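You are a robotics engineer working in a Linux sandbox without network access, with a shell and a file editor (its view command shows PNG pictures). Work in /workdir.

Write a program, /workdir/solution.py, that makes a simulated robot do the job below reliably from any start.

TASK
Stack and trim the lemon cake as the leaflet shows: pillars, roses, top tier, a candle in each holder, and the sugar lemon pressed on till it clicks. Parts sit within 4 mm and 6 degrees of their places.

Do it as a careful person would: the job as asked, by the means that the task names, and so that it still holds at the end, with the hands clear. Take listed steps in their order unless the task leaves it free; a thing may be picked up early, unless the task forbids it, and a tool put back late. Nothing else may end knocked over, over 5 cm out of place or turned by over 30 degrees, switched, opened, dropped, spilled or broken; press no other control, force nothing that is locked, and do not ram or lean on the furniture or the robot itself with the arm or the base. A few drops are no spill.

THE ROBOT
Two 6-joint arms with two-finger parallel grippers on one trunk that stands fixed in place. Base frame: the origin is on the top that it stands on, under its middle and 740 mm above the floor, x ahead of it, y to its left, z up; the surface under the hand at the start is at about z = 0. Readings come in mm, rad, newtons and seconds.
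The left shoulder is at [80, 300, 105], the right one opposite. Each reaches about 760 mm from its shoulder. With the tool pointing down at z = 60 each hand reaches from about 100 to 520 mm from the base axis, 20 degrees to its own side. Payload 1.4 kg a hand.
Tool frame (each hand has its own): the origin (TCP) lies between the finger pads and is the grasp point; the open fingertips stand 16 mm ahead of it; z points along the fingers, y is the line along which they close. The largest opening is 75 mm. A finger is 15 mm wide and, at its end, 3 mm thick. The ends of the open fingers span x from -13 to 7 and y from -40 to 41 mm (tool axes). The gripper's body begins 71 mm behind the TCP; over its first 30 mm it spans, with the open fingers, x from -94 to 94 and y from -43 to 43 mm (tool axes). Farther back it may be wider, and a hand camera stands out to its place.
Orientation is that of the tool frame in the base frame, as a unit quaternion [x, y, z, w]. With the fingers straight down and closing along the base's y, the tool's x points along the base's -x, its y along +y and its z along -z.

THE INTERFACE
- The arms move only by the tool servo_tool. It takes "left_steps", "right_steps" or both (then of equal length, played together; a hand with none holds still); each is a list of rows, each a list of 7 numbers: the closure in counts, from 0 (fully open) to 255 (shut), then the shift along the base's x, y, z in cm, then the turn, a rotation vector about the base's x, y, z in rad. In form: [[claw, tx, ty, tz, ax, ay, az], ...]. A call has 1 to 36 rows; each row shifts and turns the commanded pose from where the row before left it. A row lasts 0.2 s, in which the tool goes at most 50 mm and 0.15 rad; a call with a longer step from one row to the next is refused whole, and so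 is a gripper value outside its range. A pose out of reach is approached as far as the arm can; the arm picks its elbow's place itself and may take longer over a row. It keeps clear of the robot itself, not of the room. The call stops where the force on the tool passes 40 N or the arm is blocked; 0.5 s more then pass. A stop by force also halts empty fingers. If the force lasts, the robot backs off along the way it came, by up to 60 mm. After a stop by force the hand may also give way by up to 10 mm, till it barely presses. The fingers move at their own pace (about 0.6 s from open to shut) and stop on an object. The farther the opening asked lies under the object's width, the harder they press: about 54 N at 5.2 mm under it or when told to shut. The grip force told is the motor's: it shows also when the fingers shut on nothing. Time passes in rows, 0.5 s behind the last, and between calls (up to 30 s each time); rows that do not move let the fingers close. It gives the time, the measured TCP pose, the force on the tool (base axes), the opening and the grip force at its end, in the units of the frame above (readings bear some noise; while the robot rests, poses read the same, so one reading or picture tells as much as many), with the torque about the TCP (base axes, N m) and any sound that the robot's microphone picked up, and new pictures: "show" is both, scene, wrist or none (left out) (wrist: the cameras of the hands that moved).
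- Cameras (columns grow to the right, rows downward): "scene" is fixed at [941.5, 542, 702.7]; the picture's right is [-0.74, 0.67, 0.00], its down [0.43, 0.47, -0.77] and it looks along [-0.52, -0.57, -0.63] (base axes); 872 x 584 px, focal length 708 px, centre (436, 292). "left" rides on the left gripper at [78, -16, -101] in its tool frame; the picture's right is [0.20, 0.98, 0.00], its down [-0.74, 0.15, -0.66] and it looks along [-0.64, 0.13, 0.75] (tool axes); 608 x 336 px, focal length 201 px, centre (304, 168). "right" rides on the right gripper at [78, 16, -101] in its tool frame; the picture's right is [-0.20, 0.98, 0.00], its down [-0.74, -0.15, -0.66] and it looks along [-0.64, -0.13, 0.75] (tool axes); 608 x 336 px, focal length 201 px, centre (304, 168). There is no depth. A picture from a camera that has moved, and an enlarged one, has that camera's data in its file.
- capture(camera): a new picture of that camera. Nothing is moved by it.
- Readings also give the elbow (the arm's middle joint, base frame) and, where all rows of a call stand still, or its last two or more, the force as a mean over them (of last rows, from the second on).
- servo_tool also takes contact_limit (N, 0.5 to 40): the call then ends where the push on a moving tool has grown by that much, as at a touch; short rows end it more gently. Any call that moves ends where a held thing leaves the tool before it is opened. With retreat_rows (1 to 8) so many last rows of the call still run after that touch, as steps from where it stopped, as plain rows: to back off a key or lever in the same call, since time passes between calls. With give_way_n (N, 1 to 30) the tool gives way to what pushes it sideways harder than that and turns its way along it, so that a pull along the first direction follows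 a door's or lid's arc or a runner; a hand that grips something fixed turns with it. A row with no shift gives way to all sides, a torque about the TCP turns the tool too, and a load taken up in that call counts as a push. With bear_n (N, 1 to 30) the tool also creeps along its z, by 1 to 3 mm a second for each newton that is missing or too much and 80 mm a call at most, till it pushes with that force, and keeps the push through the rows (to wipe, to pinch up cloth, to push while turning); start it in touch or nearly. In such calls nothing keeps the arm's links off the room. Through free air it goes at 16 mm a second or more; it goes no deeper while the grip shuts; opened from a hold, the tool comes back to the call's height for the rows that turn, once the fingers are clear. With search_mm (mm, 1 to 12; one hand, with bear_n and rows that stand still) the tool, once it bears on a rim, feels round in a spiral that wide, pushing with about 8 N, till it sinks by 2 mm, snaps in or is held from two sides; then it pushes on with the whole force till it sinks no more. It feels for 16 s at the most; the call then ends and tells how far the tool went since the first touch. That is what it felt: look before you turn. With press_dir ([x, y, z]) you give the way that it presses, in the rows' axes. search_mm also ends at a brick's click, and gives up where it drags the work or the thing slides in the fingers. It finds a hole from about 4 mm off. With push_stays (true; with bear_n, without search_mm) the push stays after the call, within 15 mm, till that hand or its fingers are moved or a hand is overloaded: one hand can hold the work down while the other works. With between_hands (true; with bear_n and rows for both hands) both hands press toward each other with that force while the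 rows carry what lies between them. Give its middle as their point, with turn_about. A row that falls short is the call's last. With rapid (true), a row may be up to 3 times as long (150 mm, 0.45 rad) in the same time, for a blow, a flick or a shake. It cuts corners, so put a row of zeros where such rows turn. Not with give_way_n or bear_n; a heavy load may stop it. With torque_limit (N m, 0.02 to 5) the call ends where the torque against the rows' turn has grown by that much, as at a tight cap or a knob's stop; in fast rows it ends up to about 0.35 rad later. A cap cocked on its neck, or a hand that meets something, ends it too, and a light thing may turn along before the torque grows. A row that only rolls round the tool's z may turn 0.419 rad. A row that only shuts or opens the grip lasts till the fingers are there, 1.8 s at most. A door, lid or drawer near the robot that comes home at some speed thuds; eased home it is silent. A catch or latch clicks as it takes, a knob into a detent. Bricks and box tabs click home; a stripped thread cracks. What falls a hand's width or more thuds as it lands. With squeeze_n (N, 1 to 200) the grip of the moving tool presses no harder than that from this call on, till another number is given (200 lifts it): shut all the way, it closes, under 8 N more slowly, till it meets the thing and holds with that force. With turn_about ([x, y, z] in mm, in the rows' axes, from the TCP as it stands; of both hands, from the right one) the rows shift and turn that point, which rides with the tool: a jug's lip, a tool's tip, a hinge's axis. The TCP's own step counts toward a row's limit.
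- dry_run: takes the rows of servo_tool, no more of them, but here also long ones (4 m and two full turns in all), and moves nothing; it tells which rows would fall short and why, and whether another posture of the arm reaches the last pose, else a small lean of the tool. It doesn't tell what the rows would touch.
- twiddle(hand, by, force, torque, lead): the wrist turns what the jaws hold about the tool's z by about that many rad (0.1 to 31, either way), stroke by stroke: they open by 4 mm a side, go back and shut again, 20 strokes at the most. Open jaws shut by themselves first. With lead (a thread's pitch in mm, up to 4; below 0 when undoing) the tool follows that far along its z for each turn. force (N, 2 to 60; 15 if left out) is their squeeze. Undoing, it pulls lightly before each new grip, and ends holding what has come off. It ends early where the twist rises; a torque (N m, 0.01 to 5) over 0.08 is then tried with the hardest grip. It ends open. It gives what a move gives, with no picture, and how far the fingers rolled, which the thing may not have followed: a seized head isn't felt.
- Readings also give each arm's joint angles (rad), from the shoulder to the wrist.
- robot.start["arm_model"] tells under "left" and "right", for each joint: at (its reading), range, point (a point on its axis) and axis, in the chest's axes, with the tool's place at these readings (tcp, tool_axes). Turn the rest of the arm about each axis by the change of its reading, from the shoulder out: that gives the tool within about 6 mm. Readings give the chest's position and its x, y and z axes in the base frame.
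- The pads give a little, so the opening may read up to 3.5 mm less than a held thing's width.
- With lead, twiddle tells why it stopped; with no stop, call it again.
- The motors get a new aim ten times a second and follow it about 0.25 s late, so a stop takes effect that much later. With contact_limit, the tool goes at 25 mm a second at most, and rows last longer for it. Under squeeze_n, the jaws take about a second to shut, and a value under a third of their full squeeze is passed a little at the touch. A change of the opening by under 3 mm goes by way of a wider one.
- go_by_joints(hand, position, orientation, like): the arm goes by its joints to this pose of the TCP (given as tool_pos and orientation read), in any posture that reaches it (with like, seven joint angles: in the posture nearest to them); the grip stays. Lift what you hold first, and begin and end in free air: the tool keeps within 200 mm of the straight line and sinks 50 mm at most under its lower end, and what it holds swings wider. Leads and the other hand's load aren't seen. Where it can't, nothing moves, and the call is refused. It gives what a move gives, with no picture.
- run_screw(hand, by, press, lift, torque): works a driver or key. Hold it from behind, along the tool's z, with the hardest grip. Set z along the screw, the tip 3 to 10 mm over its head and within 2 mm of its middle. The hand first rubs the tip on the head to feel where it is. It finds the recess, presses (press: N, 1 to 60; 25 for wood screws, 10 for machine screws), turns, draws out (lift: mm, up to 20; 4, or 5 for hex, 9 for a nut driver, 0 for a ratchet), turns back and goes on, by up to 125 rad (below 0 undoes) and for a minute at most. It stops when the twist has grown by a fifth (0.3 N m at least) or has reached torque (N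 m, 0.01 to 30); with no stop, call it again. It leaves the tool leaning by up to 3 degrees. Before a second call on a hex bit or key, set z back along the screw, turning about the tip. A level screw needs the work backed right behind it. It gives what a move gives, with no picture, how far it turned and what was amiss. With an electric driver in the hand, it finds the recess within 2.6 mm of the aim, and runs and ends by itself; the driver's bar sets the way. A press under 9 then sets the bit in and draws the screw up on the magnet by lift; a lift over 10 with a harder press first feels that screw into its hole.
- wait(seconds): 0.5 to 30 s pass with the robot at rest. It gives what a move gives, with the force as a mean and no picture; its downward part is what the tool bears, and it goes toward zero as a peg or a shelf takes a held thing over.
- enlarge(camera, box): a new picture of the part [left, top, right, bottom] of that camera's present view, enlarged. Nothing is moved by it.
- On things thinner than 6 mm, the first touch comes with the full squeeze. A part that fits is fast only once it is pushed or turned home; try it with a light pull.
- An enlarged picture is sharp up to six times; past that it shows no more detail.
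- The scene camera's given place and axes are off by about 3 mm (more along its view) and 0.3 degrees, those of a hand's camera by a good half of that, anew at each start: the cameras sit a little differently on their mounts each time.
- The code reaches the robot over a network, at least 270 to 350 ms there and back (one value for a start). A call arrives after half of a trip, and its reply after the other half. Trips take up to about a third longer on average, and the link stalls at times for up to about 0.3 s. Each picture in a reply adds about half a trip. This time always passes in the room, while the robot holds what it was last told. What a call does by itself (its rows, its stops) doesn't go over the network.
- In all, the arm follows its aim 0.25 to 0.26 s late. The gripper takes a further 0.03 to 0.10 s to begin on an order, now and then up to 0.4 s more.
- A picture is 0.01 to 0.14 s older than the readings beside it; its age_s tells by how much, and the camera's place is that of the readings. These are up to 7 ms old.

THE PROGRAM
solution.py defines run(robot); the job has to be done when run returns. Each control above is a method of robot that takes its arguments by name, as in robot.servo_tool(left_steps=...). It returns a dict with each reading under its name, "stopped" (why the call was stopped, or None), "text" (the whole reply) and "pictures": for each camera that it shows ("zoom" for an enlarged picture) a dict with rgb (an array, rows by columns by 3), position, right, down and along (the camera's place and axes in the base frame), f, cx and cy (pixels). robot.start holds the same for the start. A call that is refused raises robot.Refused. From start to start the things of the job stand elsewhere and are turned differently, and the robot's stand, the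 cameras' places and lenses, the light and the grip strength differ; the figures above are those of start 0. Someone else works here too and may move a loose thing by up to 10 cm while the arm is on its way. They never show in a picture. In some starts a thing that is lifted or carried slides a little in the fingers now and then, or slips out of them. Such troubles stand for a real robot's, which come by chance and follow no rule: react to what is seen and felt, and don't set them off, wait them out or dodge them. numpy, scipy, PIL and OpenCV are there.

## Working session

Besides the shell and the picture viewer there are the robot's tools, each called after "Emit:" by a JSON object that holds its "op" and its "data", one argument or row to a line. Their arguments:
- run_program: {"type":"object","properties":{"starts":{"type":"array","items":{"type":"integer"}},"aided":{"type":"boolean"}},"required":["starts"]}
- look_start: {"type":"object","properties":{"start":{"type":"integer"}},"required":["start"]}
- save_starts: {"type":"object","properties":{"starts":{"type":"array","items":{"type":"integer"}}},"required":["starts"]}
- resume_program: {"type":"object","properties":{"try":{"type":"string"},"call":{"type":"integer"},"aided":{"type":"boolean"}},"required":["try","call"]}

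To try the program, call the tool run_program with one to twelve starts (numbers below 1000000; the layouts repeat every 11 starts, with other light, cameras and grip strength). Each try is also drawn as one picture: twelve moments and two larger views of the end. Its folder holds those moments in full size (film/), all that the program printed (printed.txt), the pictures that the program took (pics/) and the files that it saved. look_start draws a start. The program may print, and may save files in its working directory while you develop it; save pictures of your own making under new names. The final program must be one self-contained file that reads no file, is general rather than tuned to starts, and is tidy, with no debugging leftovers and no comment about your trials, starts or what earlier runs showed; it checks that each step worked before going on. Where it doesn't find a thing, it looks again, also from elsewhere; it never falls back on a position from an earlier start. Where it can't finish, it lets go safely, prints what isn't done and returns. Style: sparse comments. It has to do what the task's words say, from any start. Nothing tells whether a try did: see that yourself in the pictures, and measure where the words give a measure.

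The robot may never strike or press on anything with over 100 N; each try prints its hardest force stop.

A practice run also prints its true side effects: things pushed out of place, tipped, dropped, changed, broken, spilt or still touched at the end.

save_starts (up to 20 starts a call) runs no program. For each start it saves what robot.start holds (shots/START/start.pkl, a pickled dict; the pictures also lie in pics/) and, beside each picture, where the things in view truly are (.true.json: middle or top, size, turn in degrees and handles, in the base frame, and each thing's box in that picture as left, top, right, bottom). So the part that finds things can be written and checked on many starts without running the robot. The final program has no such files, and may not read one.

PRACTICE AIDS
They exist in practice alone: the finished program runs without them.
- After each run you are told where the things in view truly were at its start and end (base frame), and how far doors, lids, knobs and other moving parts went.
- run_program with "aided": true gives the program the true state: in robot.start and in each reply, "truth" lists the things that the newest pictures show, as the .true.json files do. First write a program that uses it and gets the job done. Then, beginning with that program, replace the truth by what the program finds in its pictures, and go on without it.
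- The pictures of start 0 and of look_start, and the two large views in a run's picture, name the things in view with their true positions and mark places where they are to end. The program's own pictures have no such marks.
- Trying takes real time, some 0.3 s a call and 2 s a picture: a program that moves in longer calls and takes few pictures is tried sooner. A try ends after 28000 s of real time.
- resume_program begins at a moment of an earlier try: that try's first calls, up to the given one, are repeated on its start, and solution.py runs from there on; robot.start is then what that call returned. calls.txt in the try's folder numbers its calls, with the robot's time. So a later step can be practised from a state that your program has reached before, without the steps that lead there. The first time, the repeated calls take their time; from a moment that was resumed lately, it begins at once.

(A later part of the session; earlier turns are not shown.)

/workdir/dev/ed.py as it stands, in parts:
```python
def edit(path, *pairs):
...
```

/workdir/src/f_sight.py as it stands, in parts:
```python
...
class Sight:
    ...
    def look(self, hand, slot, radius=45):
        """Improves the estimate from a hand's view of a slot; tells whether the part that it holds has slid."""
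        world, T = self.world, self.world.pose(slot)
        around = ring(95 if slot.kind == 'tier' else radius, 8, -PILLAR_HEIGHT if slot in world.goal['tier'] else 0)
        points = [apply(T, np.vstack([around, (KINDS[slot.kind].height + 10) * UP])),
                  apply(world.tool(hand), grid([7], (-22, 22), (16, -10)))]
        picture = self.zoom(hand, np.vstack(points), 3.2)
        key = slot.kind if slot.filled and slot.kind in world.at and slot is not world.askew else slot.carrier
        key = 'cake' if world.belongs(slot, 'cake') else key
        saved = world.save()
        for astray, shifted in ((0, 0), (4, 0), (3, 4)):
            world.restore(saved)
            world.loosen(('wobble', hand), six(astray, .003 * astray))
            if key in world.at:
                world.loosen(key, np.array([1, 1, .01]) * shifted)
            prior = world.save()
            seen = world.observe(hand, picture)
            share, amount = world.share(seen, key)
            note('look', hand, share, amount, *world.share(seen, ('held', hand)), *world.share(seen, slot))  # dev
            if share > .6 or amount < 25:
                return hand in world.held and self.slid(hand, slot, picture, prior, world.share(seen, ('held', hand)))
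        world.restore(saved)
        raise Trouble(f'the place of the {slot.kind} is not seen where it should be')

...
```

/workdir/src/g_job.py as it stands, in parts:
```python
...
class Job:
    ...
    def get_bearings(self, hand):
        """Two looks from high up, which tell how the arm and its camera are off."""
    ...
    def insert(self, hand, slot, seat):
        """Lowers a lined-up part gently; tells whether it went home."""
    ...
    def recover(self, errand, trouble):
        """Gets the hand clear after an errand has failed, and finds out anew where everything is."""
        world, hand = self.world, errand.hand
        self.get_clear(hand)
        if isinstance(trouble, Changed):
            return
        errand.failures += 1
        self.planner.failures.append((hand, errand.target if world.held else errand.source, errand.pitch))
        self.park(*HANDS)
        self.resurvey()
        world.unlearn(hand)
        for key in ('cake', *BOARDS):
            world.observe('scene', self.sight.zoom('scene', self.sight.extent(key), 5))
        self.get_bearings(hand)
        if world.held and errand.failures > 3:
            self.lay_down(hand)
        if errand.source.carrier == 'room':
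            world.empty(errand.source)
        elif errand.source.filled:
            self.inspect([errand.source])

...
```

```bash
cd /workdir && python - <<'E'
import sys; sys.path.insert(0,'dev')
from ed import edit
edit('src/f_sight.py', ("            if share > .6 or amount < 25:\n", "            if amount < 25 or share > .6 - 7 / amount:\n"))
edit('src/g_job.py', ("""        self.get_bearings(hand)
        if world.held and errand.failures > 3:""", """        with contextlib.suppress(Trouble):
            self.get_bearings(hand)
        if world.held and errand.failures > 3:"""))
E
cat src/b_world.py
```

```text
# ---------------------------------------------------------------- pictures

HUES = {'yellow': (53, 13), 'wood': (30, 11), 'pink': (350, 26), 'teal': (164, 32), 'blue': (217, 24), 'green': (90, 30)}


def white_balance(rgb):
    """The gains that take a camera's colour cast out of the commonest near-grey in its picture."""
    pixels = np.float32(rgb).reshape(-1, 3)
    pixels = pixels[(pixels.min(1) > 50) & (pixels.max(1) < 245)]
    tints, cast = np.log(pixels / pixels.mean(1, keepdims=True)), np.zeros(3)
    for radius in (.4, .25, .15, .08, .05):
        near = tints[norm(tints - cast) < radius]
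        cast = np.median(near, 0) if len(near) > 1000 else cast
    return np.exp(cast.max() - cast)


def likeness(colour, rgb):
    """How much pixels look like a colour, from 0 to 1."""
    hsv = cv2.cvtColor(np.float32(rgb).reshape(1, -1, 3) / 255, cv2.COLOR_RGB2HSV)[0].T.reshape((3,) + rgb.shape[:-1])
    if colour == 'white':
        return np.interp(hsv[1], [.2, .42, .7], [1, .25, .1]) * np.clip((hsv[2] - .15) / .2, 0, 1)
    middle, width = HUES[colour]
    off = (hsv[0] - middle + 180) % 360 - 180
    return np.exp(-(off / width) ** 4) * np.clip((hsv[1] - .15) / .12, 0, 1) * np.clip((hsv[2] - .04) / .08, 0, 1)


def project(picture, seen):
    """Pixels of points given in the camera's axes."""
    return picture['f'] * seen[..., :2] / np.maximum(seen[..., 2:], 1) + [picture['cx'] - .5, picture['cy'] - .5]


def sample(image, pixels):
    pixels = np.float32(pixels)
    return cv2.remap(image, pixels[..., 0], pixels[..., 1], cv2.INTER_LINEAR, borderMode=cv2.BORDER_REPLICATE)


def in_picture(picture, pixels, margin):
    return np.all((pixels > margin) & (pixels < np.array(picture['rgb'].shape[1::-1]) - margin - 1), axis=-1)


def outline(picture, piece, T):
    """Evenly spread points of a piece's outline, in the camera's axes, and their outward directions."""
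    seen = apply(T, piece.points)
    seen = seen[seen[:, 2] > 8]
    if len(seen) < 3:
        return None
    pixels = project(picture, seen)
    hull = cv2.convexHull(np.float32(pixels), returnPoints=False)[:, 0]
    after = np.roll(hull, -1)
    step = pixels[after] - pixels[hull]
    length = norm(step)
    ends = np.cumsum(length)
    spacing = np.clip(ends[-1] / 40, 3, 12)
    marks = np.arange(spacing / 2, min(ends[-1], 6e4), spacing)
    k = np.searchsorted(ends, marks)
    a, b = seen[hull[k]], seen[after[k]]
    t = (1 - (ends[k] - marks) / length[k])[:, None]
    t = t / b[:, 2:] / (t / b[:, 2:] + (1 - t) / a[:, 2:])
    return a + t * (b - a), step[k, ::-1] * [1, -1] / length[k, None], pixels.min(0), pixels.max(0)


def hidden_by(piece, T, seen):
    """Which of the points lie behind or inside a piece."""
    normals = piece.faces[:, :3] @ T[:3, :3].T
    offset = piece.faces[:, 3] - normals @ T[:3, 3]
    rate = seen @ normals.T
    cross = -offset / np.where(abs(rate) < 1e-9, 1e-9, rate)
    enter, leave = np.where(rate < 0, cross, 0).max(1), np.where(rate >= 0, cross, 9).min(1)
    return (enter < leave) & (enter < 1 - .2 / norm(seen))


def edge_profiles(picture, pixels, normals, colours, reach):
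    """Per outline point, how well an edge of its colour fits at each step along its normal, and where exactly."""
    image = cv2.GaussianBlur(np.float32(picture['rgb']), (0, 0), .8)
    steps = np.arange(-reach - 3, reach + 4.)
    line = pixels[:, None] + steps[:, None] * normals[:, None]
    rgb = sum(sample(image, line + k * normals[:, None, ::-1] * [1, -1]) for k in (-1, 0, 1)) / 3
    slope = norm(rgb[:, 4:-2] - rgb[:, 2:-4]) / 2
    before, after = np.roll(slope, 1, 1), np.roll(slope, -1, 1)
    peak = (slope >= before) & (slope > after) & in_picture(picture, line[:, 3:-3], 2)
    where = steps[3:-3] + np.clip((after - before) / (4 * slope - 2 * before - 2 * after + 1e-6), -.5, .5)
    fit = peak * slope ** 2 / (slope ** 2 + 20)
    for colour in set(colours):
        rows = colours == colour
        if colour == 'dark':
            light = rgb[rows].sum(-1) + 15
            fit[rows] *= np.clip(4 * (1 - light[:, :-6] / light[:, 6:]), 0, 1)
        else:
            like = likeness(colour, rgb[rows])
            fit[rows] *= like[:, :-6] * (1 - .7 * like[:, 6:])
    return fit, where


def best_shift(fit, A, rng):
    """The draw `a` of unit Gaussians whose outline shifts `A @ a` meet the most edges."""
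    left, size, right = np.linalg.svd(A, full_matrices=False)
    keep = size > .3 * np.sqrt(len(A)) * min(1, size[0] / np.sqrt(len(A)) / 3)
    B, reach = (left * size)[:, keep], fit.shape[1] // 2
    mean, spread = np.zeros(keep.sum()), 1.3 * np.eye(keep.sum())
    blur = max(1.2, norm(B).mean() / 4)
    gaps = np.subtract.outer(np.arange(fit.shape[1]), np.arange(fit.shape[1]))
    rows = np.arange(len(B)) * fit.shape[1]
    for stage in range(9):
        soft = np.minimum(fit @ np.exp(-.5 * (gaps / blur) ** 2), 1).ravel()
        draws = mean + rng.normal(size=(2500 if stage == 0 else 500, len(mean))) @ spread
        draws[0] = mean
        at = np.clip(np.rint(draws @ B.T).astype(int) + reach, 0, 2 * reach)
        score = soft[at + rows].mean(1) * 80 - .5 * (draws ** 2).sum(1)
        elite = draws[np.argsort(-score)[:40]]
        mean = elite[0]
        spread = (elite - elite.mean(0)) / np.sqrt(len(elite))
        spread = 1.2 * np.linalg.cholesky(spread.T @ spread + 1e-6 * np.eye(len(mean))).T
        blur = max(1.2, blur * .75)
    return mean @ right[keep]


# ---------------------------------------------------------------- the estimate

def six(shift, angle):
    return [shift] * 3 + [angle] * 3


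ARM_DOUBT = [.004, .008, .008, .045, .015, .045] + [.018] * 4 + [.001]
WOBBLE = np.array(six(.7, .004))
WRIST_SHIFT = np.array([[255., 0, 0], [0, -166, 0], [0, -44, 0]])
BACKLASH = .0023
GIVE = 1.


class World:
    """Where everything is: one Gaussian estimate, improved by the outlines in each picture."""

    def __init__(self, start):
        self.base = {h: np.array(start['arm_model'][h]['point'][0], float) * [1, 1, 0] for h in HANDS}
        doubts = self.doubts = {'scene': [3, 3, 7, .005, .005, .005], 'lean': six(1, .01)}
        doubts.update({name: [6, 6, .06] for name in ('cake', 'tray', 'block')}, tier=[1, 1, .01], lemon=[1, 1, .01])
        for h in HANDS:
            doubts.update({('arm', h): ARM_DOUBT, ('foot', h): [4, 4, 2, .007, .007, .001], ('wobble', h): WOBBLE,
                           ('mount', h): six(1.5, .003), ('held', h): six(1, .01)})
        ends = np.cumsum([len(d) for d in doubts.values()])
        self.at = {key: slice(end - len(d), end) for (key, d), end in zip(doubts.items(), ends)}
        self.x, self.P = np.zeros(ends[-1]), np.diag(np.concatenate(list(doubts.values())) ** 2)
        self.rng = np.random.default_rng(0)
        self.q, self.width, self.slack = {}, {}, {h: 0. for h in HANDS}
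        self.held = {}
        self.leaflet = self.askew = None
        self.stock = {'pillar': [Slot('pillar', 'block', p, 30) for p in PILLAR_STOCK],
                      'rose': [Slot('rose', 'tray', p, 18) for p in ROSE_STOCK],
                      'tier': [Slot('tier', 'block', TIER_STOCK, 12)],
                      'holder': [Slot('holder', 'tray', p, 18) for p in HOLDER_STOCK],
                      'candle': [Slot('candle', 'tray', p, 19) for p in CANDLE_STOCK],
                      'lemon': [Slot('lemon', 'block', LEMON_STOCK, 12)]}
        self.goal = {'pillar': [Slot('pillar', 'cake', p, 30) for p in PILLAR_HOLES],
                     'rose': [Slot('rose', 'cake', p, 18) for p in ROSE_HOLES],
                     'tier': [Slot('tier', 'cake', (66 + PILLAR_HEIGHT) * UP, TIER_PEG)],
                     'holder': [Slot('holder', 'tier', p, 18) for p in HOLDER_HOLES],
                     'candle': [Slot('candle', 'tier', p + CUP_FLOOR * UP, 13 - CUP_FLOOR) for p in HOLDER_HOLES],
                     'lemon': [Slot('lemon', 'tier', (TIER_TOP + POST_TOP) * UP, 11)]}
        for kind, below in (('tier', 'pillar'), ('holder', 'tier'), ('candle', 'holder'), ('lemon', 'tier')):
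            for k, slot in enumerate(self.goal[kind]):
                slot.rests_on = self.goal[below][k:k + 1] if kind == 'candle' else self.goal[below]
        self.read(start)

    def slots(self, kind=None):
        return [s for k in self.stock if kind in (None, k) for s in self.stock[k] + self.goal[k]]

    def home(self, kind):
        """The slot that the tier, or the lemon, is in."""
        return next((slot for slot in self.slots(kind) if slot.filled), self.stock[kind][0])

    def empty(self, slot):
        slot.filled = False
        self.stock[slot.kind] = [s for s in self.stock[slot.kind] if s.filled or s.carrier != 'room']

    def lost(self, kind):
        """Whether a part of this kind is in no known place."""
        return sum(slot.filled for slot in self.slots(kind)) + len(self.held) < len(self.goal[kind])

    def save(self):
        return self.x.copy(), self.P.copy()

    def restore(self, saved):
        self.x, self.P = saved[0].copy(), saved[1].copy()

    def reset(self, key, value, doubt):
        k = self.at[key]
        self.x[k], self.P[k], self.P[:, k] = value, 0, 0
        self.P[k, k] = np.diag(np.square(doubt))

    def loosen(self, key, doubt):
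        self.P[self.at[key], self.at[key]] += np.diag(np.square(doubt))

    def unlearn(self, hand):
        """Doubts anew where the things, the scene camera and one arm are."""
        for key in ('scene', 'cake', 'tray', 'block', 'tier', *((part, hand) for part in ('arm', 'foot', 'wobble'))):
            self.loosen(key, np.multiply(self.doubts[key], .4))

    def loosen_grip(self, hand, amount):
        """Allows for a held part having slid or swung between the pads."""
        T = self.in_hand(hand)
        slides = np.diag([1.5, .2, 1.5, .008, .05, .008]) * amount
        shifts, turns = slides[:, :3] + np.cross(slides[:, 3:], T[:3, 3] - 6 * UP), slides[:, 3:]
        root = np.c_[shifts @ T[:3, :3], turns @ T[:3, :3]]
        self.P[self.at['held', hand], self.at['held', hand]] += root.T @ root

    def read(self, reply):
        for h in HANDS:
            axes = Rotation.from_quat(reply[h + '_orientation']).as_matrix()
            q = backward(self.base[h], frame(reply[h + '_tool_pos'], axes))
            step = q - self.q.get(h, q)
            self.q[h], self.width[h] = q, reply[h + '_grip_width']
            self.slack[h] = np.clip(self.slack[h] + step[0] / BACKLASH, -1, 1)
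            k, kept = self.at['wobble', h], np.exp(-norm(step) / .6)
            self.x[k] *= kept
            self.P[k] *= kept
            self.P[:, k] *= kept
            self.loosen(('wobble', h), WOBBLE * np.sqrt(1 - kept ** 2))

    def bent(self, hand, q, x):
        """The true joint angles for those that the motors read."""
        e = x[..., self.at['arm', hand]]
        true = q + e[..., :6]
        true[..., 1:5] += e[..., 6:10] * weight_arms(q)
        true[..., 0] -= (BACKLASH + e[..., 10]) * self.slack[hand]
        return true

    def foot(self, hand, x):
        """Where the arm seems to stand: its readings are shifted so that the wrist's offsets hardly move the TCP."""
        wrist = x[..., self.at['arm', hand]][..., 3:6]
        return frame(self.base[hand] + wrist @ WRIST_SHIFT) @ nudge(x[..., self.at['foot', hand]])

    def tool(self, hand, x=None, q=None):
        """The true tool frame, now or at other motor readings."""
        x = self.x if x is None else x
        q = self.q[hand] if q is None else q
        return self.foot(hand, x) @ forward(np.zeros(3), self.bent(hand, q, x)) @ nudge(x[..., self.at['wobble', hand]])

    def joints(self, hand, T):
        """The motor readings at which the tool truly stands at T."""
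        wobble = nudge(self.x[self.at['wobble', hand]])
        q = true = backward(np.zeros(3), inverse(self.foot(hand, self.x)) @ T @ inverse(wobble))
        for _ in range(3):
            q = q + true - self.bent(hand, q, self.x)
        slack = np.clip(self.slack[hand] + (q[..., 0] - self.q[hand][0]) / .0015, -1, 1)
        q[..., 0] += BACKLASH * (slack - self.slack[hand])
        return q

    def lens(self, hand, x=None):
        """A hand's camera in its tool frame."""
        return camera_mount(hand) @ nudge((self.x if x is None else x)[..., self.at['mount', hand]])

    def camera(self, name, picture, x=None):
        x = self.x if x is None else x
        if name in HANDS:
            return self.tool(name, x) @ self.lens(name, x)
        axes = np.array([picture['right'], picture['down'], picture['along']]).T
        return frame(picture['position'], axes) @ nudge(x[..., self.at['scene']])

    def in_hand(self, hand, x=None):
        """The held part in the tool frame."""
        x = self.x if x is None else x
        return self.lens(hand, x) @ self.held[hand][1] @ nudge(x[..., self.at['held', hand]])

    def take(self, hand, kind, grip, doubt):
        self.held[hand] = kind, inverse(self.lens(hand)) @ grip
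        self.reset(('held', hand), 0, doubt)

    def pose(self, thing, x=None):
        """The frame of a carrier, of the part in a slot, of a hand's fingers or of what it holds."""
        x = self.x if x is None else x
        if isinstance(thing, Slot):
            T = self.pose(thing.carrier, x) @ thing.local
            if thing is self.askew:
                lean = nudge(x[..., self.at['lean']])
                return frame((T + lean)[..., :3, 3], lean[..., :3, :3] @ T[..., :3, :3])
            return T @ planar(x[..., self.at[thing.kind]]) if thing.filled and thing.kind in self.at else T
        if thing in ('tier', 'lemon'):
            return self.pose(self.home(thing), x)
        if thing in HANDS:
            return self.tool(thing, x)
        if thing == 'room':
            return frame(np.zeros(x.shape[:-1] + (3,)))
        if isinstance(thing, tuple):
            return self.tool(thing[1], x) @ self.in_hand(thing[1], x)
        return planar(x[..., self.at[thing]])

    def floor(self, point):
        """The height of the top that lies under a point."""
        local = {name: apply(inverse(self.pose(name)), point[None])[0, :2] for name in BOARDS}
        tops = [high[2] for name, (low, high) in BOARDS.items()
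                if np.all((low[:2] < local[name]) & (local[name] < high[:2]))]
        tops += [self.pose(key)[2, 3] + top for key, radius, top in (('cake', 88, 66), ('tier', 49, TIER_TOP))
                 if norm(self.pose(key)[:2, 3] - point[:2]) < radius and (key == 'cake' or self.home(key).filled)]
        return max(tops, default=0.)

    def belongs(self, thing, key):
        """Whether a thing is, or sticks in, the one called `key`."""
        if not isinstance(thing, Slot) or key in (thing, thing.kind):
            return thing == key or isinstance(thing, Slot)
        if thing.carrier == 'block' and thing.kind in self.at:
            return False
        return thing.carrier == key or thing.carrier == 'tier' and self.belongs(self.home('tier'), key)

    def share(self, seen, key):
        """The share of a thing's outline that a picture showed, and how many of its points were in view."""
        found = np.array([seen[thing] for thing in seen if self.belongs(thing, key)] + [(0, 0)])
        return found[:, 0] @ found[:, 1] / max(1, found[:, 1].sum()), found[:, 1].sum()

    def arm_pieces(self, hand):
        """Rough hulls of an arm, for what it hides."""
        q, half = self.q[hand], self.width[hand] / 2
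        joints = apply(frame(self.base[hand], turn(2, q[0])), np.array([SHOULDER, *links(q)[:3]]))
        ball = np.vstack([ring(45, 6, 22), ring(45, 6, -22), [(0, 0, 50), (0, 0, -50)]])
        hulls = [np.vstack([a + ball, b + ball]) for a, b in zip(joints, joints[1:])]
        finger = np.vstack([grid((back, 9), (half - 1, half + thick), [z])
                            for z, back, thick in ((18, -8, 5), (-40, -60, 20), (-66, -96, 27))])
        boxes = [finger, finger * [1, -1, 1], grid((-98, 12), (-60, 60), (-62, -170)),
                 grid((0, 108), (-35, 35), (-92, -132))]
        hulls += [apply(self.tool(hand), points) for points in boxes]
        return [Piece(None, 1, points, points) for points in hulls]

    def things(self, camera=None):
        found = [(name, SHAPES[name]) for name in ('cake', 'tray', 'block')]
        found += [(slot, SHAPES[slot.kind]) for slot in self.slots() if slot.filled]
        found += [(('held', h), SHAPES[kind]) for h, (kind, _) in self.held.items() if camera in (h, 'scene')]
        if camera == 'scene':
            found.append(('room', self.arm_pieces('left') + self.arm_pieces('right')))
        if camera in HANDS:
            found.append((camera, finger_pieces(self.width[camera] + (GIVE if camera in self.held else 0))))
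        return found

    def outlines(self, name, picture, x, things, clip=True):
        """The outline points that a camera should see, each with its thing and piece."""
        view = inverse(self.camera(name, picture, x))
        drawn = []
        for index, (thing, pieces) in enumerate(things):
            T = view @ self.pose(thing, x)
            for piece in pieces:
                line = outline(picture, piece, T)
                if line and (not clip or np.all(line[3] > 0) and np.all(line[2] < picture['rgb'].shape[1::-1])):
                    drawn.append((index, piece, T, line))
        if not drawn:
            return None
        owner = np.concatenate([np.full(len(d[3][0]), k) for k, d in enumerate(drawn)])
        seen, normals = (np.vstack([d[3][k] for d in drawn]) for k in (0, 1))
        pixels = project(picture, seen)
        colours = np.array([d[1].colour or '' for d in drawn])[owner]
        keep = in_picture(picture, pixels, 3 if clip else -300) & (colours != '')
        inner = seen - np.c_[normals, np.zeros(len(seen))] * seen[:, 2:] / picture['f']
        for k, (_, piece, T, (_, _, low, high)) in enumerate(drawn):
            near = keep & (owner != k) & np.all((pixels > low - 2) & (pixels < high + 2), axis=1)
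            if piece.faces is not None and near.any():
                flat = np.array([d[1].faces is None for d in drawn])[owner[near]]
                keep[near] = ~hidden_by(piece, T, np.where(flat[:, None], seen[near], (seen[near] + inner[near]) / 2))
        if keep.sum() < 12:
            return None
        owner = owner[keep]
        thing, slop, size = np.array([(d[0], d[1].slop, d[1].size) for d in drawn])[owner].T
        return dict(seen=seen[keep], pixels=pixels[keep], normals=normals[keep], colours=colours[keep], owner=owner,
                    thing=thing.astype(int), slop=slop, size=size)

    def sensitivity(self, name, picture, x, root, things, lines):
        """How far each outline point moves along its normal for each column of `root`."""
        states = np.vstack([x, x + 1e-3 * root.T])
        views = inverse(self.camera(name, picture, states))
        seen, normals = lines['seen'], lines['normals']
        pull = picture['f'] * np.c_[normals, -(normals * seen[:, :2]).sum(1) / seen[:, 2]] / seen[:, 2:]
        A = np.zeros((len(seen), root.shape[1]))
        for index in np.unique(lines['thing']):
            rows = lines['thing'] == index
            T = views @ self.pose(things[index][0], states)
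            change = (T[1:] - T[0]) @ inverse(T[0]) * 1e3
            A[rows] = np.einsum('ni,sij,nj->ns', pull[rows], change[:, :3], np.c_[seen[rows], np.ones(rows.sum())])
        return A

    def observe(self, name, picture, only=None, search=True):
        """Fits the outlines to a picture; tells for each thing the share of its outline found, and its size."""
        if name in HANDS:
            self.loosen(('wobble', name), six(.15, .001))
        things = self.things(name)
        doubt = np.sqrt(np.diag(self.P))
        values, vectors = np.linalg.eigh(self.P / np.outer(doubt, doubt))
        root = doubt[:, None] * vectors * np.sqrt(np.maximum(values, 1e-12))
        a = np.zeros(len(self.x))
        for sweep in range(0 if search else 1, 4):
            x = self.x + root @ a
            lines = self.outlines(name, picture, x, things)
            if lines is None:
                return {}
            A = self.sensitivity(name, picture, x, root, things, lines)
            slop = np.hypot(.3, lines['slop'] * picture['f'] / lines['seen'][:, 2])
            reach = int(np.clip(4 * np.percentile(norm(A), 90), 8, 150)) if sweep == 0 else 10
            fit, where = edge_profiles(picture, lines['pixels'], lines['normals'], lines['colours'], reach)
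            fit *= np.array([only is None or self.belongs(thing, only) for thing, _ in things])[lines['thing'], None]
            counts = np.bincount(lines['owner'])[lines['owner']]
            if sweep == 0:
                riding = np.array([isinstance(thing, tuple) for thing, _ in things])[lines['thing']]
                fingers = np.array([thing in HANDS for thing, _ in things])[lines['thing']]
                free = np.eye(len(a))
                for rows in (fingers, ~riding & ~fingers, riding):
                    rows = np.flatnonzero(rows & (fit.max(1) > 0))
                    if len(rows) > 10:
                        rows = self.rng.permutation(rows)[:300]
                        ahead = np.rint(A[rows] @ a).astype(int)
                        moved = fit[rows[:, None], np.clip(np.arange(fit.shape[1]) + ahead[:, None], 0, 2 * reach)]
                        a = a + free @ best_shift(moved, A[rows] @ free, self.rng)
                        known = A[rows] @ free / np.sqrt(len(rows)) * 3
                        free = free @ np.linalg.inv(np.linalg.cholesky(np.eye(len(a)) + known.T @ known)).T
                continue
            swell = (lines['owner'][:, None] == np.unique(lines['owner'])) * .7 * slop[:, None]
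            A = np.c_[A, swell]
            b = start = np.r_[a, np.zeros(swell.shape[1])]
            for width in ((4, 3, 2), (2, 1.5, 1), (1, 1))[sweep - 1]:
                gate = np.hypot(width, 1.5 * slop)
                match = fit * np.exp(-.5 * ((where - (A @ (b - start))[:, None]) / gate[:, None]) ** 2)
                best = match.argmax(1)
                rows = np.arange(len(best))
                target, found = where[rows, best] + A @ start, match[rows, best]
                weight = found / (found + .25) * np.minimum(1, 8 / counts) / slop ** 2
                spread = np.linalg.inv(np.eye(len(b)) + A.T @ (weight[:, None] * A))
                b = spread @ A.T @ (weight * target)
            a = b[:len(a)]
        self.x = self.x + root @ a
        self.P = root @ spread[:len(a), :len(a)] @ root.T
        self.last = lines, things, target - A @ b, found, norm(a)  # dev
        return {things[k][0]: ((found[lines['thing'] == k] > .1).mean(), (lines['thing'] == k).sum())
                for k in np.unique(lines['thing'])}
```

```bash
cd /workdir && sed -n 40,230p src/a_geom.py; cat src/c_survey.py
```

```text
    return R


def frame(p, R=np.eye(3)):
    T = np.zeros(np.broadcast_shapes(np.shape(p)[:-1], R.shape[:-2]) + (4, 4))
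    T[..., :3, :3], T[..., :3, 3], T[..., 3, 3] = R, p, 1
    return T


def inverse(T):
    R = np.swapaxes(T[..., :3, :3], -1, -2)
    return frame(-(R @ T[..., :3, 3:])[..., 0], R)


def nudge(x):
    """The frame of a shift and a rotation vector."""
    return frame(x[..., :3], Rotation.from_rotvec(x[..., 3:]).as_matrix())


def planar(x):
    """The frame of a place and a turn on the table."""
    return frame(np.asarray(x, float) * [1, 1, 0], turn(2, np.asarray(x)[..., 2]))


def apply(T, points):
    return points @ np.swapaxes(T[..., :3, :3], -1, -2) + T[..., None, :3, 3]


def rotvec(R):
    return Rotation.from_matrix(R).as_rotvec()


def raised(T, height):
    return frame(np.multiply.outer(height, UP)) @ T


def ring(radius, count, z, first=0.):
    a = first + 2 * np.pi * np.arange(count) / count
    return np.c_[radius * np.cos(a), radius * np.sin(a), np.full(count, float(z))]


def grid(xs, ys, zs):
    return np.array(list(itertools.product(xs, ys, zs)), float)


def aimed(heading, pitch):
    """Tool axes that close level, with the fingers `pitch` off straight down toward `heading`."""
    return turn(2, heading) @ turn(1, np.pi - pitch)


# ---------------------------------------------------------------- the arms

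UPPER_ARM, FOREARM, ELBOW_BEND = 264., 252.24, 0.2402
SHOULDER, TCP = np.array([20., 0., 105.]), np.array([44., 0., 166.3])
JOINT_LOW = np.array([-2.5, -0.15, 0.5, -1.536, -1.536, -2.059])
JOINT_HIGH = np.array([2.5, 2.059, 3.054, 1.536, 1.536, 2.059])


def links(q):
    """Elbow, wrist and wrist centre in the arm's own plane, and the tool's axes there."""
    def along(length, angle):
        return length * np.stack([np.sin(angle), 0 * angle, np.cos(angle)], -1)
    lean = q[..., 1] + q[..., 2] + q[..., 3]
    elbow = SHOULDER + along(UPPER_ARM, q[..., 1])
    wrist = elbow + along(FOREARM, q[..., 1] + q[..., 2] - ELBOW_BEND)
    return elbow, wrist, wrist + along(74, lean), turn(1, lean) @ turn(0, -q[..., 4]) @ turn(2, q[..., 5])


def forward(base, q):
    _, _, centre, R = links(q)
    return frame(base, turn(2, q[..., 0])) @ frame(centre + R @ TCP, R)


def backward(base, T):
    """Joint angles for a tool frame; a pose out of reach gives a straight arm."""
    centre = T[..., :3, 3] - T[..., :3, :3] @ TCP - base
    swing = np.arctan2(centre[..., 1], centre[..., 0])
    R = turn(2, -swing) @ T[..., :3, :3]
    lean = np.pi - np.arctan2(R[..., 0, 2], -R[..., 2, 2])
    side = np.arcsin(np.clip(R[..., 1, 2], -1, 1))
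    out = norm(centre[..., :2]) - 74 * np.sin(lean) - SHOULDER[0]
    up = centre[..., 2] - 74 * np.cos(lean) - SHOULDER[2]
    bend = np.arccos(np.clip((out ** 2 + up ** 2 - UPPER_ARM ** 2 - FOREARM ** 2) / (2 * UPPER_ARM * FOREARM), -1, 1))
    lift = np.arctan2(out, up) - np.arctan2(FOREARM * np.sin(bend), UPPER_ARM + FOREARM * np.cos(bend))
    rest = turn(0, side) @ turn(1, -lean) @ R
    elbow = bend + ELBOW_BEND
    return np.stack([swing, lift, elbow, lean - lift - elbow, side, np.arctan2(rest[..., 1, 0], rest[..., 0, 0])], -1)


def weight_arms(q):
    """How hard its own weight turns the shoulder, elbow and two wrist joints."""
    elbow, wrist, centre, R = links(q)
    e, w, hand = elbow[..., 0], wrist[..., 0], centre[..., 0] + 25 * R[..., 0, 2]
    side = -60 * np.sin(q[..., 4]) * np.cos(q[..., 1] + q[..., 2] + q[..., 3])
    loads = 1.2 * hand + 1.15 * e + w / 2 - 57, 1.2 * hand - 1.7 * e + w / 2, 1.2 * (hand - w), side
    return np.stack(loads, -1) / 1000


def camera_mount(hand):
    s = 1 if hand == 'left' else -1
    axes = np.array([[.203 * s, .9792, 0], [-.7387, .1528 * s, -.6565], [-.6428, .1336 * s, .7543]]).T
    return frame([77.3, -16.2 * s, -100.1], Rotation.from_matrix(axes).as_matrix())


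# ---------------------------------------------------------------- the things

class Piece:
    """A convex bit of a thing.

    `slop` tells how far its real outline may lie off this one; `drum` is the (radius, bottom, top) of a round one.
    """

    def __init__(self, colour, slop, points, solid=None, drum=None):
        self.colour, self.slop, self.points, self.drum = colour, slop, points, drum
        self.size = np.ptp(points[:, 0]) / 2
        self.faces = None if solid is None else np.unique(ConvexHull(solid).equations.round(5), axis=0)


def lathe(colour, slop, *profile):
    """A piece turned about z from (radius, height) pairs."""
    radii, heights = np.array(profile, float).T
    count = 96 if radii.max() > 30 else 32
    points, solid = (np.vstack([ring(r, n, z) for r, z in profile]) for n in (count, count // 3))
    return Piece(colour, slop, points, solid, (radii.max(), heights.min(), heights.max()))


def holes(radius, places):
    return [Piece('dark', .1, p + ring(radius, 24, .05)) for p in places]


def board(low, high):
    rim = grid(np.linspace(low[0], high[0], 21), np.linspace(low[1], high[1], 21), (low[2], high[2]))
    return Piece('wood', .4, rim, grid(*zip(low, high)))


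PILLAR_HOLES, ROSE_HOLES = ring(40, 4, 66, np.pi / 4), ring(70, 6, 66)
PILLAR_STOCK = grid((-27.5, 27.5), (-30, 30), [37])
ROSE_STOCK = grid((-70, 0, 70), (-25, 25), [25])
HOLDER_STOCK = grid((-82.5, -27.5, 27.5, 82.5), [78], [25])
CANDLE_STOCK = grid((-82.5, -27.5, 27.5, 82.5), [128], [6])
TIER_TOP, TIER_PEG, PILLAR_HEIGHT, CUP_FLOOR, POST_TOP = 45., 8., 55., 1.7, 26.
HOLDER_HOLES = ring(34, 4, TIER_TOP)
TIER_STOCK, LEMON_STOCK = np.array([-132.5, -40, 37 + TIER_PEG]), np.array([3., -100.3, 37.])
BOARDS = {'tray': np.array([[-119.5, -52, 0], [119.5, 155, 25]]), 'block': np.array([[-200., -145, 0], [58, 63, 37]])}

SHAPES = {
    'cake': [lathe('yellow', .6, (88, 5), (88, 61), (87.3, 63.5), (85.5, 65.3), (83, 66)),
             lathe(None, 1, (105, 0), (105, 3), (90, 11)), *holes(5.3, PILLAR_HOLES), *holes(2.95, ROSE_HOLES)],
    'tray': [board(*BOARDS['tray']), *holes(2.95, ROSE_STOCK), *holes(2.95, HOLDER_STOCK),
             *holes(4.5, CANDLE_STOCK + 19 * UP)],
    'block': [board(*BOARDS['block']), *holes(5.3, PILLAR_STOCK)],
    'pillar': [lathe('white', .2, (1.6, -30), (4.7, -22.5), (4.95, 2)),
               lathe('white', .15, (10.45, 0), (10.45, 4), (8.3, 7)),
               lathe('white', .25, (7.95, 5), (7.95, 47)),
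               lathe('white', .15, (8, 45.5), (10.55, 50), (10.55, PILLAR_HEIGHT))],
    'rose': [lathe('white', .15, (.6, -17.8), (2.5, -13.7), (2.5, 1)),
             lathe('green', 1.2, (5.8, 0), (10.2, 1.6), (9.5, 2.6)),
             lathe('pink', .6, (8.3, 3), (11.4, 6.7), (11.7, 10.7)),
             lathe('pink', .6, (8.7, 9), (8.5, 14.5)),
             lathe('pink', .5, (4.8, 13), (4.3, 18))],
    'holder': [lathe('teal', .15, (.6, -17.8), (2.45, -13.6), (2.45, 1)),
               lathe('teal', .2, (6.9, 0), (8.25, 1.5), (8.25, 13))],
    'candle': [lathe('blue', .25, (2, 0), (3.4, 1.1), (3.9, 3), (3.9, 5), (1, 9)),
               lathe('blue', .25, (1, 1), (3.9, 5), (3.9, 58), (1, 62)),
               lathe('blue', .4, (1, 54), (3.9, 58), (3.9, 60), (1.8, 64)), lathe(None, 1, (.6, 63), (.6, 70))],
    'tier': [lathe('white', .3, (57.8, 0), (57.8, 3)), lathe(None, 1, (53, 3), (53, 7), (50, 10)),
             lathe('yellow', .6, (49, 3), (49, 40), (48.3, 42.5), (46.5, 44.3), (44, TIER_TOP)),
             lathe('white', .15, (6.95, 43), (6.95, TIER_TOP + POST_TOP)),
             lathe('white', .2, (4.1, 69), (4.1, 80.5), (2.9, 82.7)), *holes(2.95, HOLDER_HOLES)],
    'lemon': [lathe('yellow', .25, (6.3, 0), (8.6, 2), (11.2, 5), (13.4, 10.5), (14, 15), (13.8, 20), (12.3, 24.5),
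                    (10.5, 28), (1.9, 37.5))],
}


def finger_pieces(width):
    rows = [(16, -6, 7, 3), (-8, -27, 7, 7.2), (-10, -29, 7, 7.5), (-40, -56, 7, 17.5)]
    corners = [np.vstack([grid((x0, x1), (s * width / 2, s * (width / 2 + thick)), [z]) for z, x0, x1, thick in pair])
               for s in (-1, 1) for pair in (rows[::2], rows[1::2])]
    return [Piece('dark', .4, points, points) for points in corners]


class Slot:
    """A place on a carrier (cake, tier, tray, block or the room) into which one kind of part sinks by `depth`."""

    def __init__(self, kind, carrier, place, depth, axes=np.eye(3), floor=0.):
        self.kind, self.carrier, self.local, self.depth, self.floor = kind, carrier, frame(place, axes), depth, floor
        self.filled, self.rests_on = carrier in (*BOARDS, 'room'), []

    def ready(self):
        """Whether it is empty and all that it rests on is in place."""
        return not self.filled and all(below.filled for below in self.rests_on)


# ---------------------------------------------------------------- finding things

LEAFLET_SIZE = 420., 297.
LEAFLET_DRAWINGS = [(-154, 220.5, 40, 30, 1), (100, 47.5, 34, 34, 1), (-103, 31.5, 28, 21, 1), (-103, 62.5, 14, 12, 1),
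                    (150, 239.5, 12, 9, 1), (150, 202.5, 24, 18, .4), (50, 211.5, 31, 21, .4), (-52, 211.5, 29, 20, .4),
                    (49, 112.5, 20, 15, .4), (-52, 117.5, 23, 20, .4), (-153, 105.5, 27, 9, .4)]
LEAFLET = Piece(None, 1, grid(np.linspace(-210, 210, 9), np.linspace(0, 297, 7), [0]))
LEAFLET_AXES = frame([0, 0, 3], np.array([[0, 1, 0], [-.5, 0, .866], [.866, 0, .5]]).T)


def colour_maps(picture):
    rgb = cv2.GaussianBlur(picture['rgb'], (0, 0), .7)
    maps = {colour: likeness(colour, rgb) for colour in (*HUES, 'white')}
    around = cv2.morphologyEx(rgb[..., 0], cv2.MORPH_CLOSE, np.ones((41, 41), np.uint8))
    maps['dark'] = np.clip(3 * (.85 - rgb[..., 0] / (around + 1.)), 0, 1)
    return {colour: np.float32(m) for colour, m in maps.items()}


def find_leaflet(world, picture, guess=None):
    """The leaflet's place and turn from the pattern of its yellow drawings, and how well that fits."""
    rgb = np.float32(picture['rgb'])
    yellow = np.clip(((rgb[..., 0] + rgb[..., 1]) / 2 - rgb[..., 2]) / (rgb.max(-1) + 20) - .2, 0, .3)
    yellow = cv2.GaussianBlur(yellow * np.float32(likeness('yellow', rgb)), (0, 0), 1.5)
    view = inverse(world.camera('scene', picture))
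    best, stages = guess, [(4, 3, 12), (1.3, 3, 7)]
    if guess is None:
        best, stages = np.array([280., 0, 0]), [(12, 11, 14)] + stages
    for size, count, spacing in stages:
        points = grid(np.arange(-204, 205, spacing), np.arange(12.5, 294, spacing), [0])
        pattern = np.max([depth * np.clip(.5 + b / 6 * (1 - norm((points[:, :2] - (u, v)) / (a, b))), 0, 1)
                          for u, v, a, b, depth in LEAFLET_DRAWINGS], 0)
        pattern = (pattern - pattern.mean()) / norm(pattern - pattern.mean())
        steps = np.arange(-count, count + 1) * size
        places, scores = best + grid(steps, steps, steps[abs(steps) <= 5 * size] / 130), []
        for some in np.array_split(places, len(places) // 200):
            seen = sample(yellow, project(picture, apply(view @ planar(some) @ LEAFLET_AXES, points)))
            seen -= seen.mean(1, keepdims=True)
            scores.extend(seen @ pattern / (norm(seen) + 1e-6))
        best = places[np.argmax(scores)]
    return best, max(scores)


def sweep_place(world, name, picture, key, span, step, turns):
    """Tries a thing on a grid of places and turns around its estimate; keeps the one whose colours fit best."""
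    alone = [(thing, pieces) for thing, pieces in world.things()
             if world.belongs(thing, key) or getattr(thing, 'carrier', None) == key]
    maps, camera = colour_maps(picture), world.camera(name, picture)
    steps = np.arange(-int(span / step), int(span / step) + 1) * step
    shifts = grid(steps, steps, [0])
    parent = world.pose(key)[:3, :3] @ turn(2, -world.x[world.at[key]][2])
    moves = (shifts @ parent.T @ camera[:3, :3]).astype(np.float32)
    best = -1, None
    for angle in turns:
        x = world.x.copy()
        x[world.at[key]] += 0, 0, angle
        lines = world.outlines(name, picture, x, alone, clip=False)
        if lines is None:
            continue
        counts = np.bincount(lines['owner'])[lines['owner']]
        chosen = np.argsort(world.rng.exponential(size=len(counts)) * counts ** .3)
        chosen = chosen[lines['size'][chosen] > .7 * step][:200 if len(shifts) > 900 else 500]
        seen, size = lines['seen'][chosen], lines['size'][chosen, None]
        out = np.c_[lines['normals'][chosen], np.zeros(len(seen))]
        inner, outer = (project(picture, np.float32(seen + out * depth) + moves[:, None])
                        for depth in (-np.minimum(.8 * step, .7 * size), .8 * step))
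        scores = np.zeros(len(shifts))
        for colour in set(lines['colours'][chosen]):
            cols = lines['colours'][chosen] == colour
            hit = sample(maps[colour], inner[:, cols]) * (1 - .8 * sample(maps[colour], outer[:, cols]))
            scores += (hit * in_picture(picture, inner[:, cols], 1)).sum(1) / len(seen)
        if scores.max() > best[0]:
            best = scores.max(), x[world.at[key]] + shifts[scores.argmax()]
    if best[1] is not None:
        world.x[world.at[key]] = best[1]
    return best[0]


def zoom_box(picture, pixels, most):
    """The smallest box of the picture's shape around some pixels, enlarged `most` times at most."""
    size = np.array(picture['rgb'].shape[1::-1], float)
    low, high = np.clip([pixels.min(0), pixels.max(0)], 0, size)
    half = size / 2 * np.clip(((high - low) / size).max(), 1 / most, 1)
    middle = np.clip((low + high) / 2, half, size - half)
    return [int(round(v)) for v in (*(middle - half), *(middle + half))]
```

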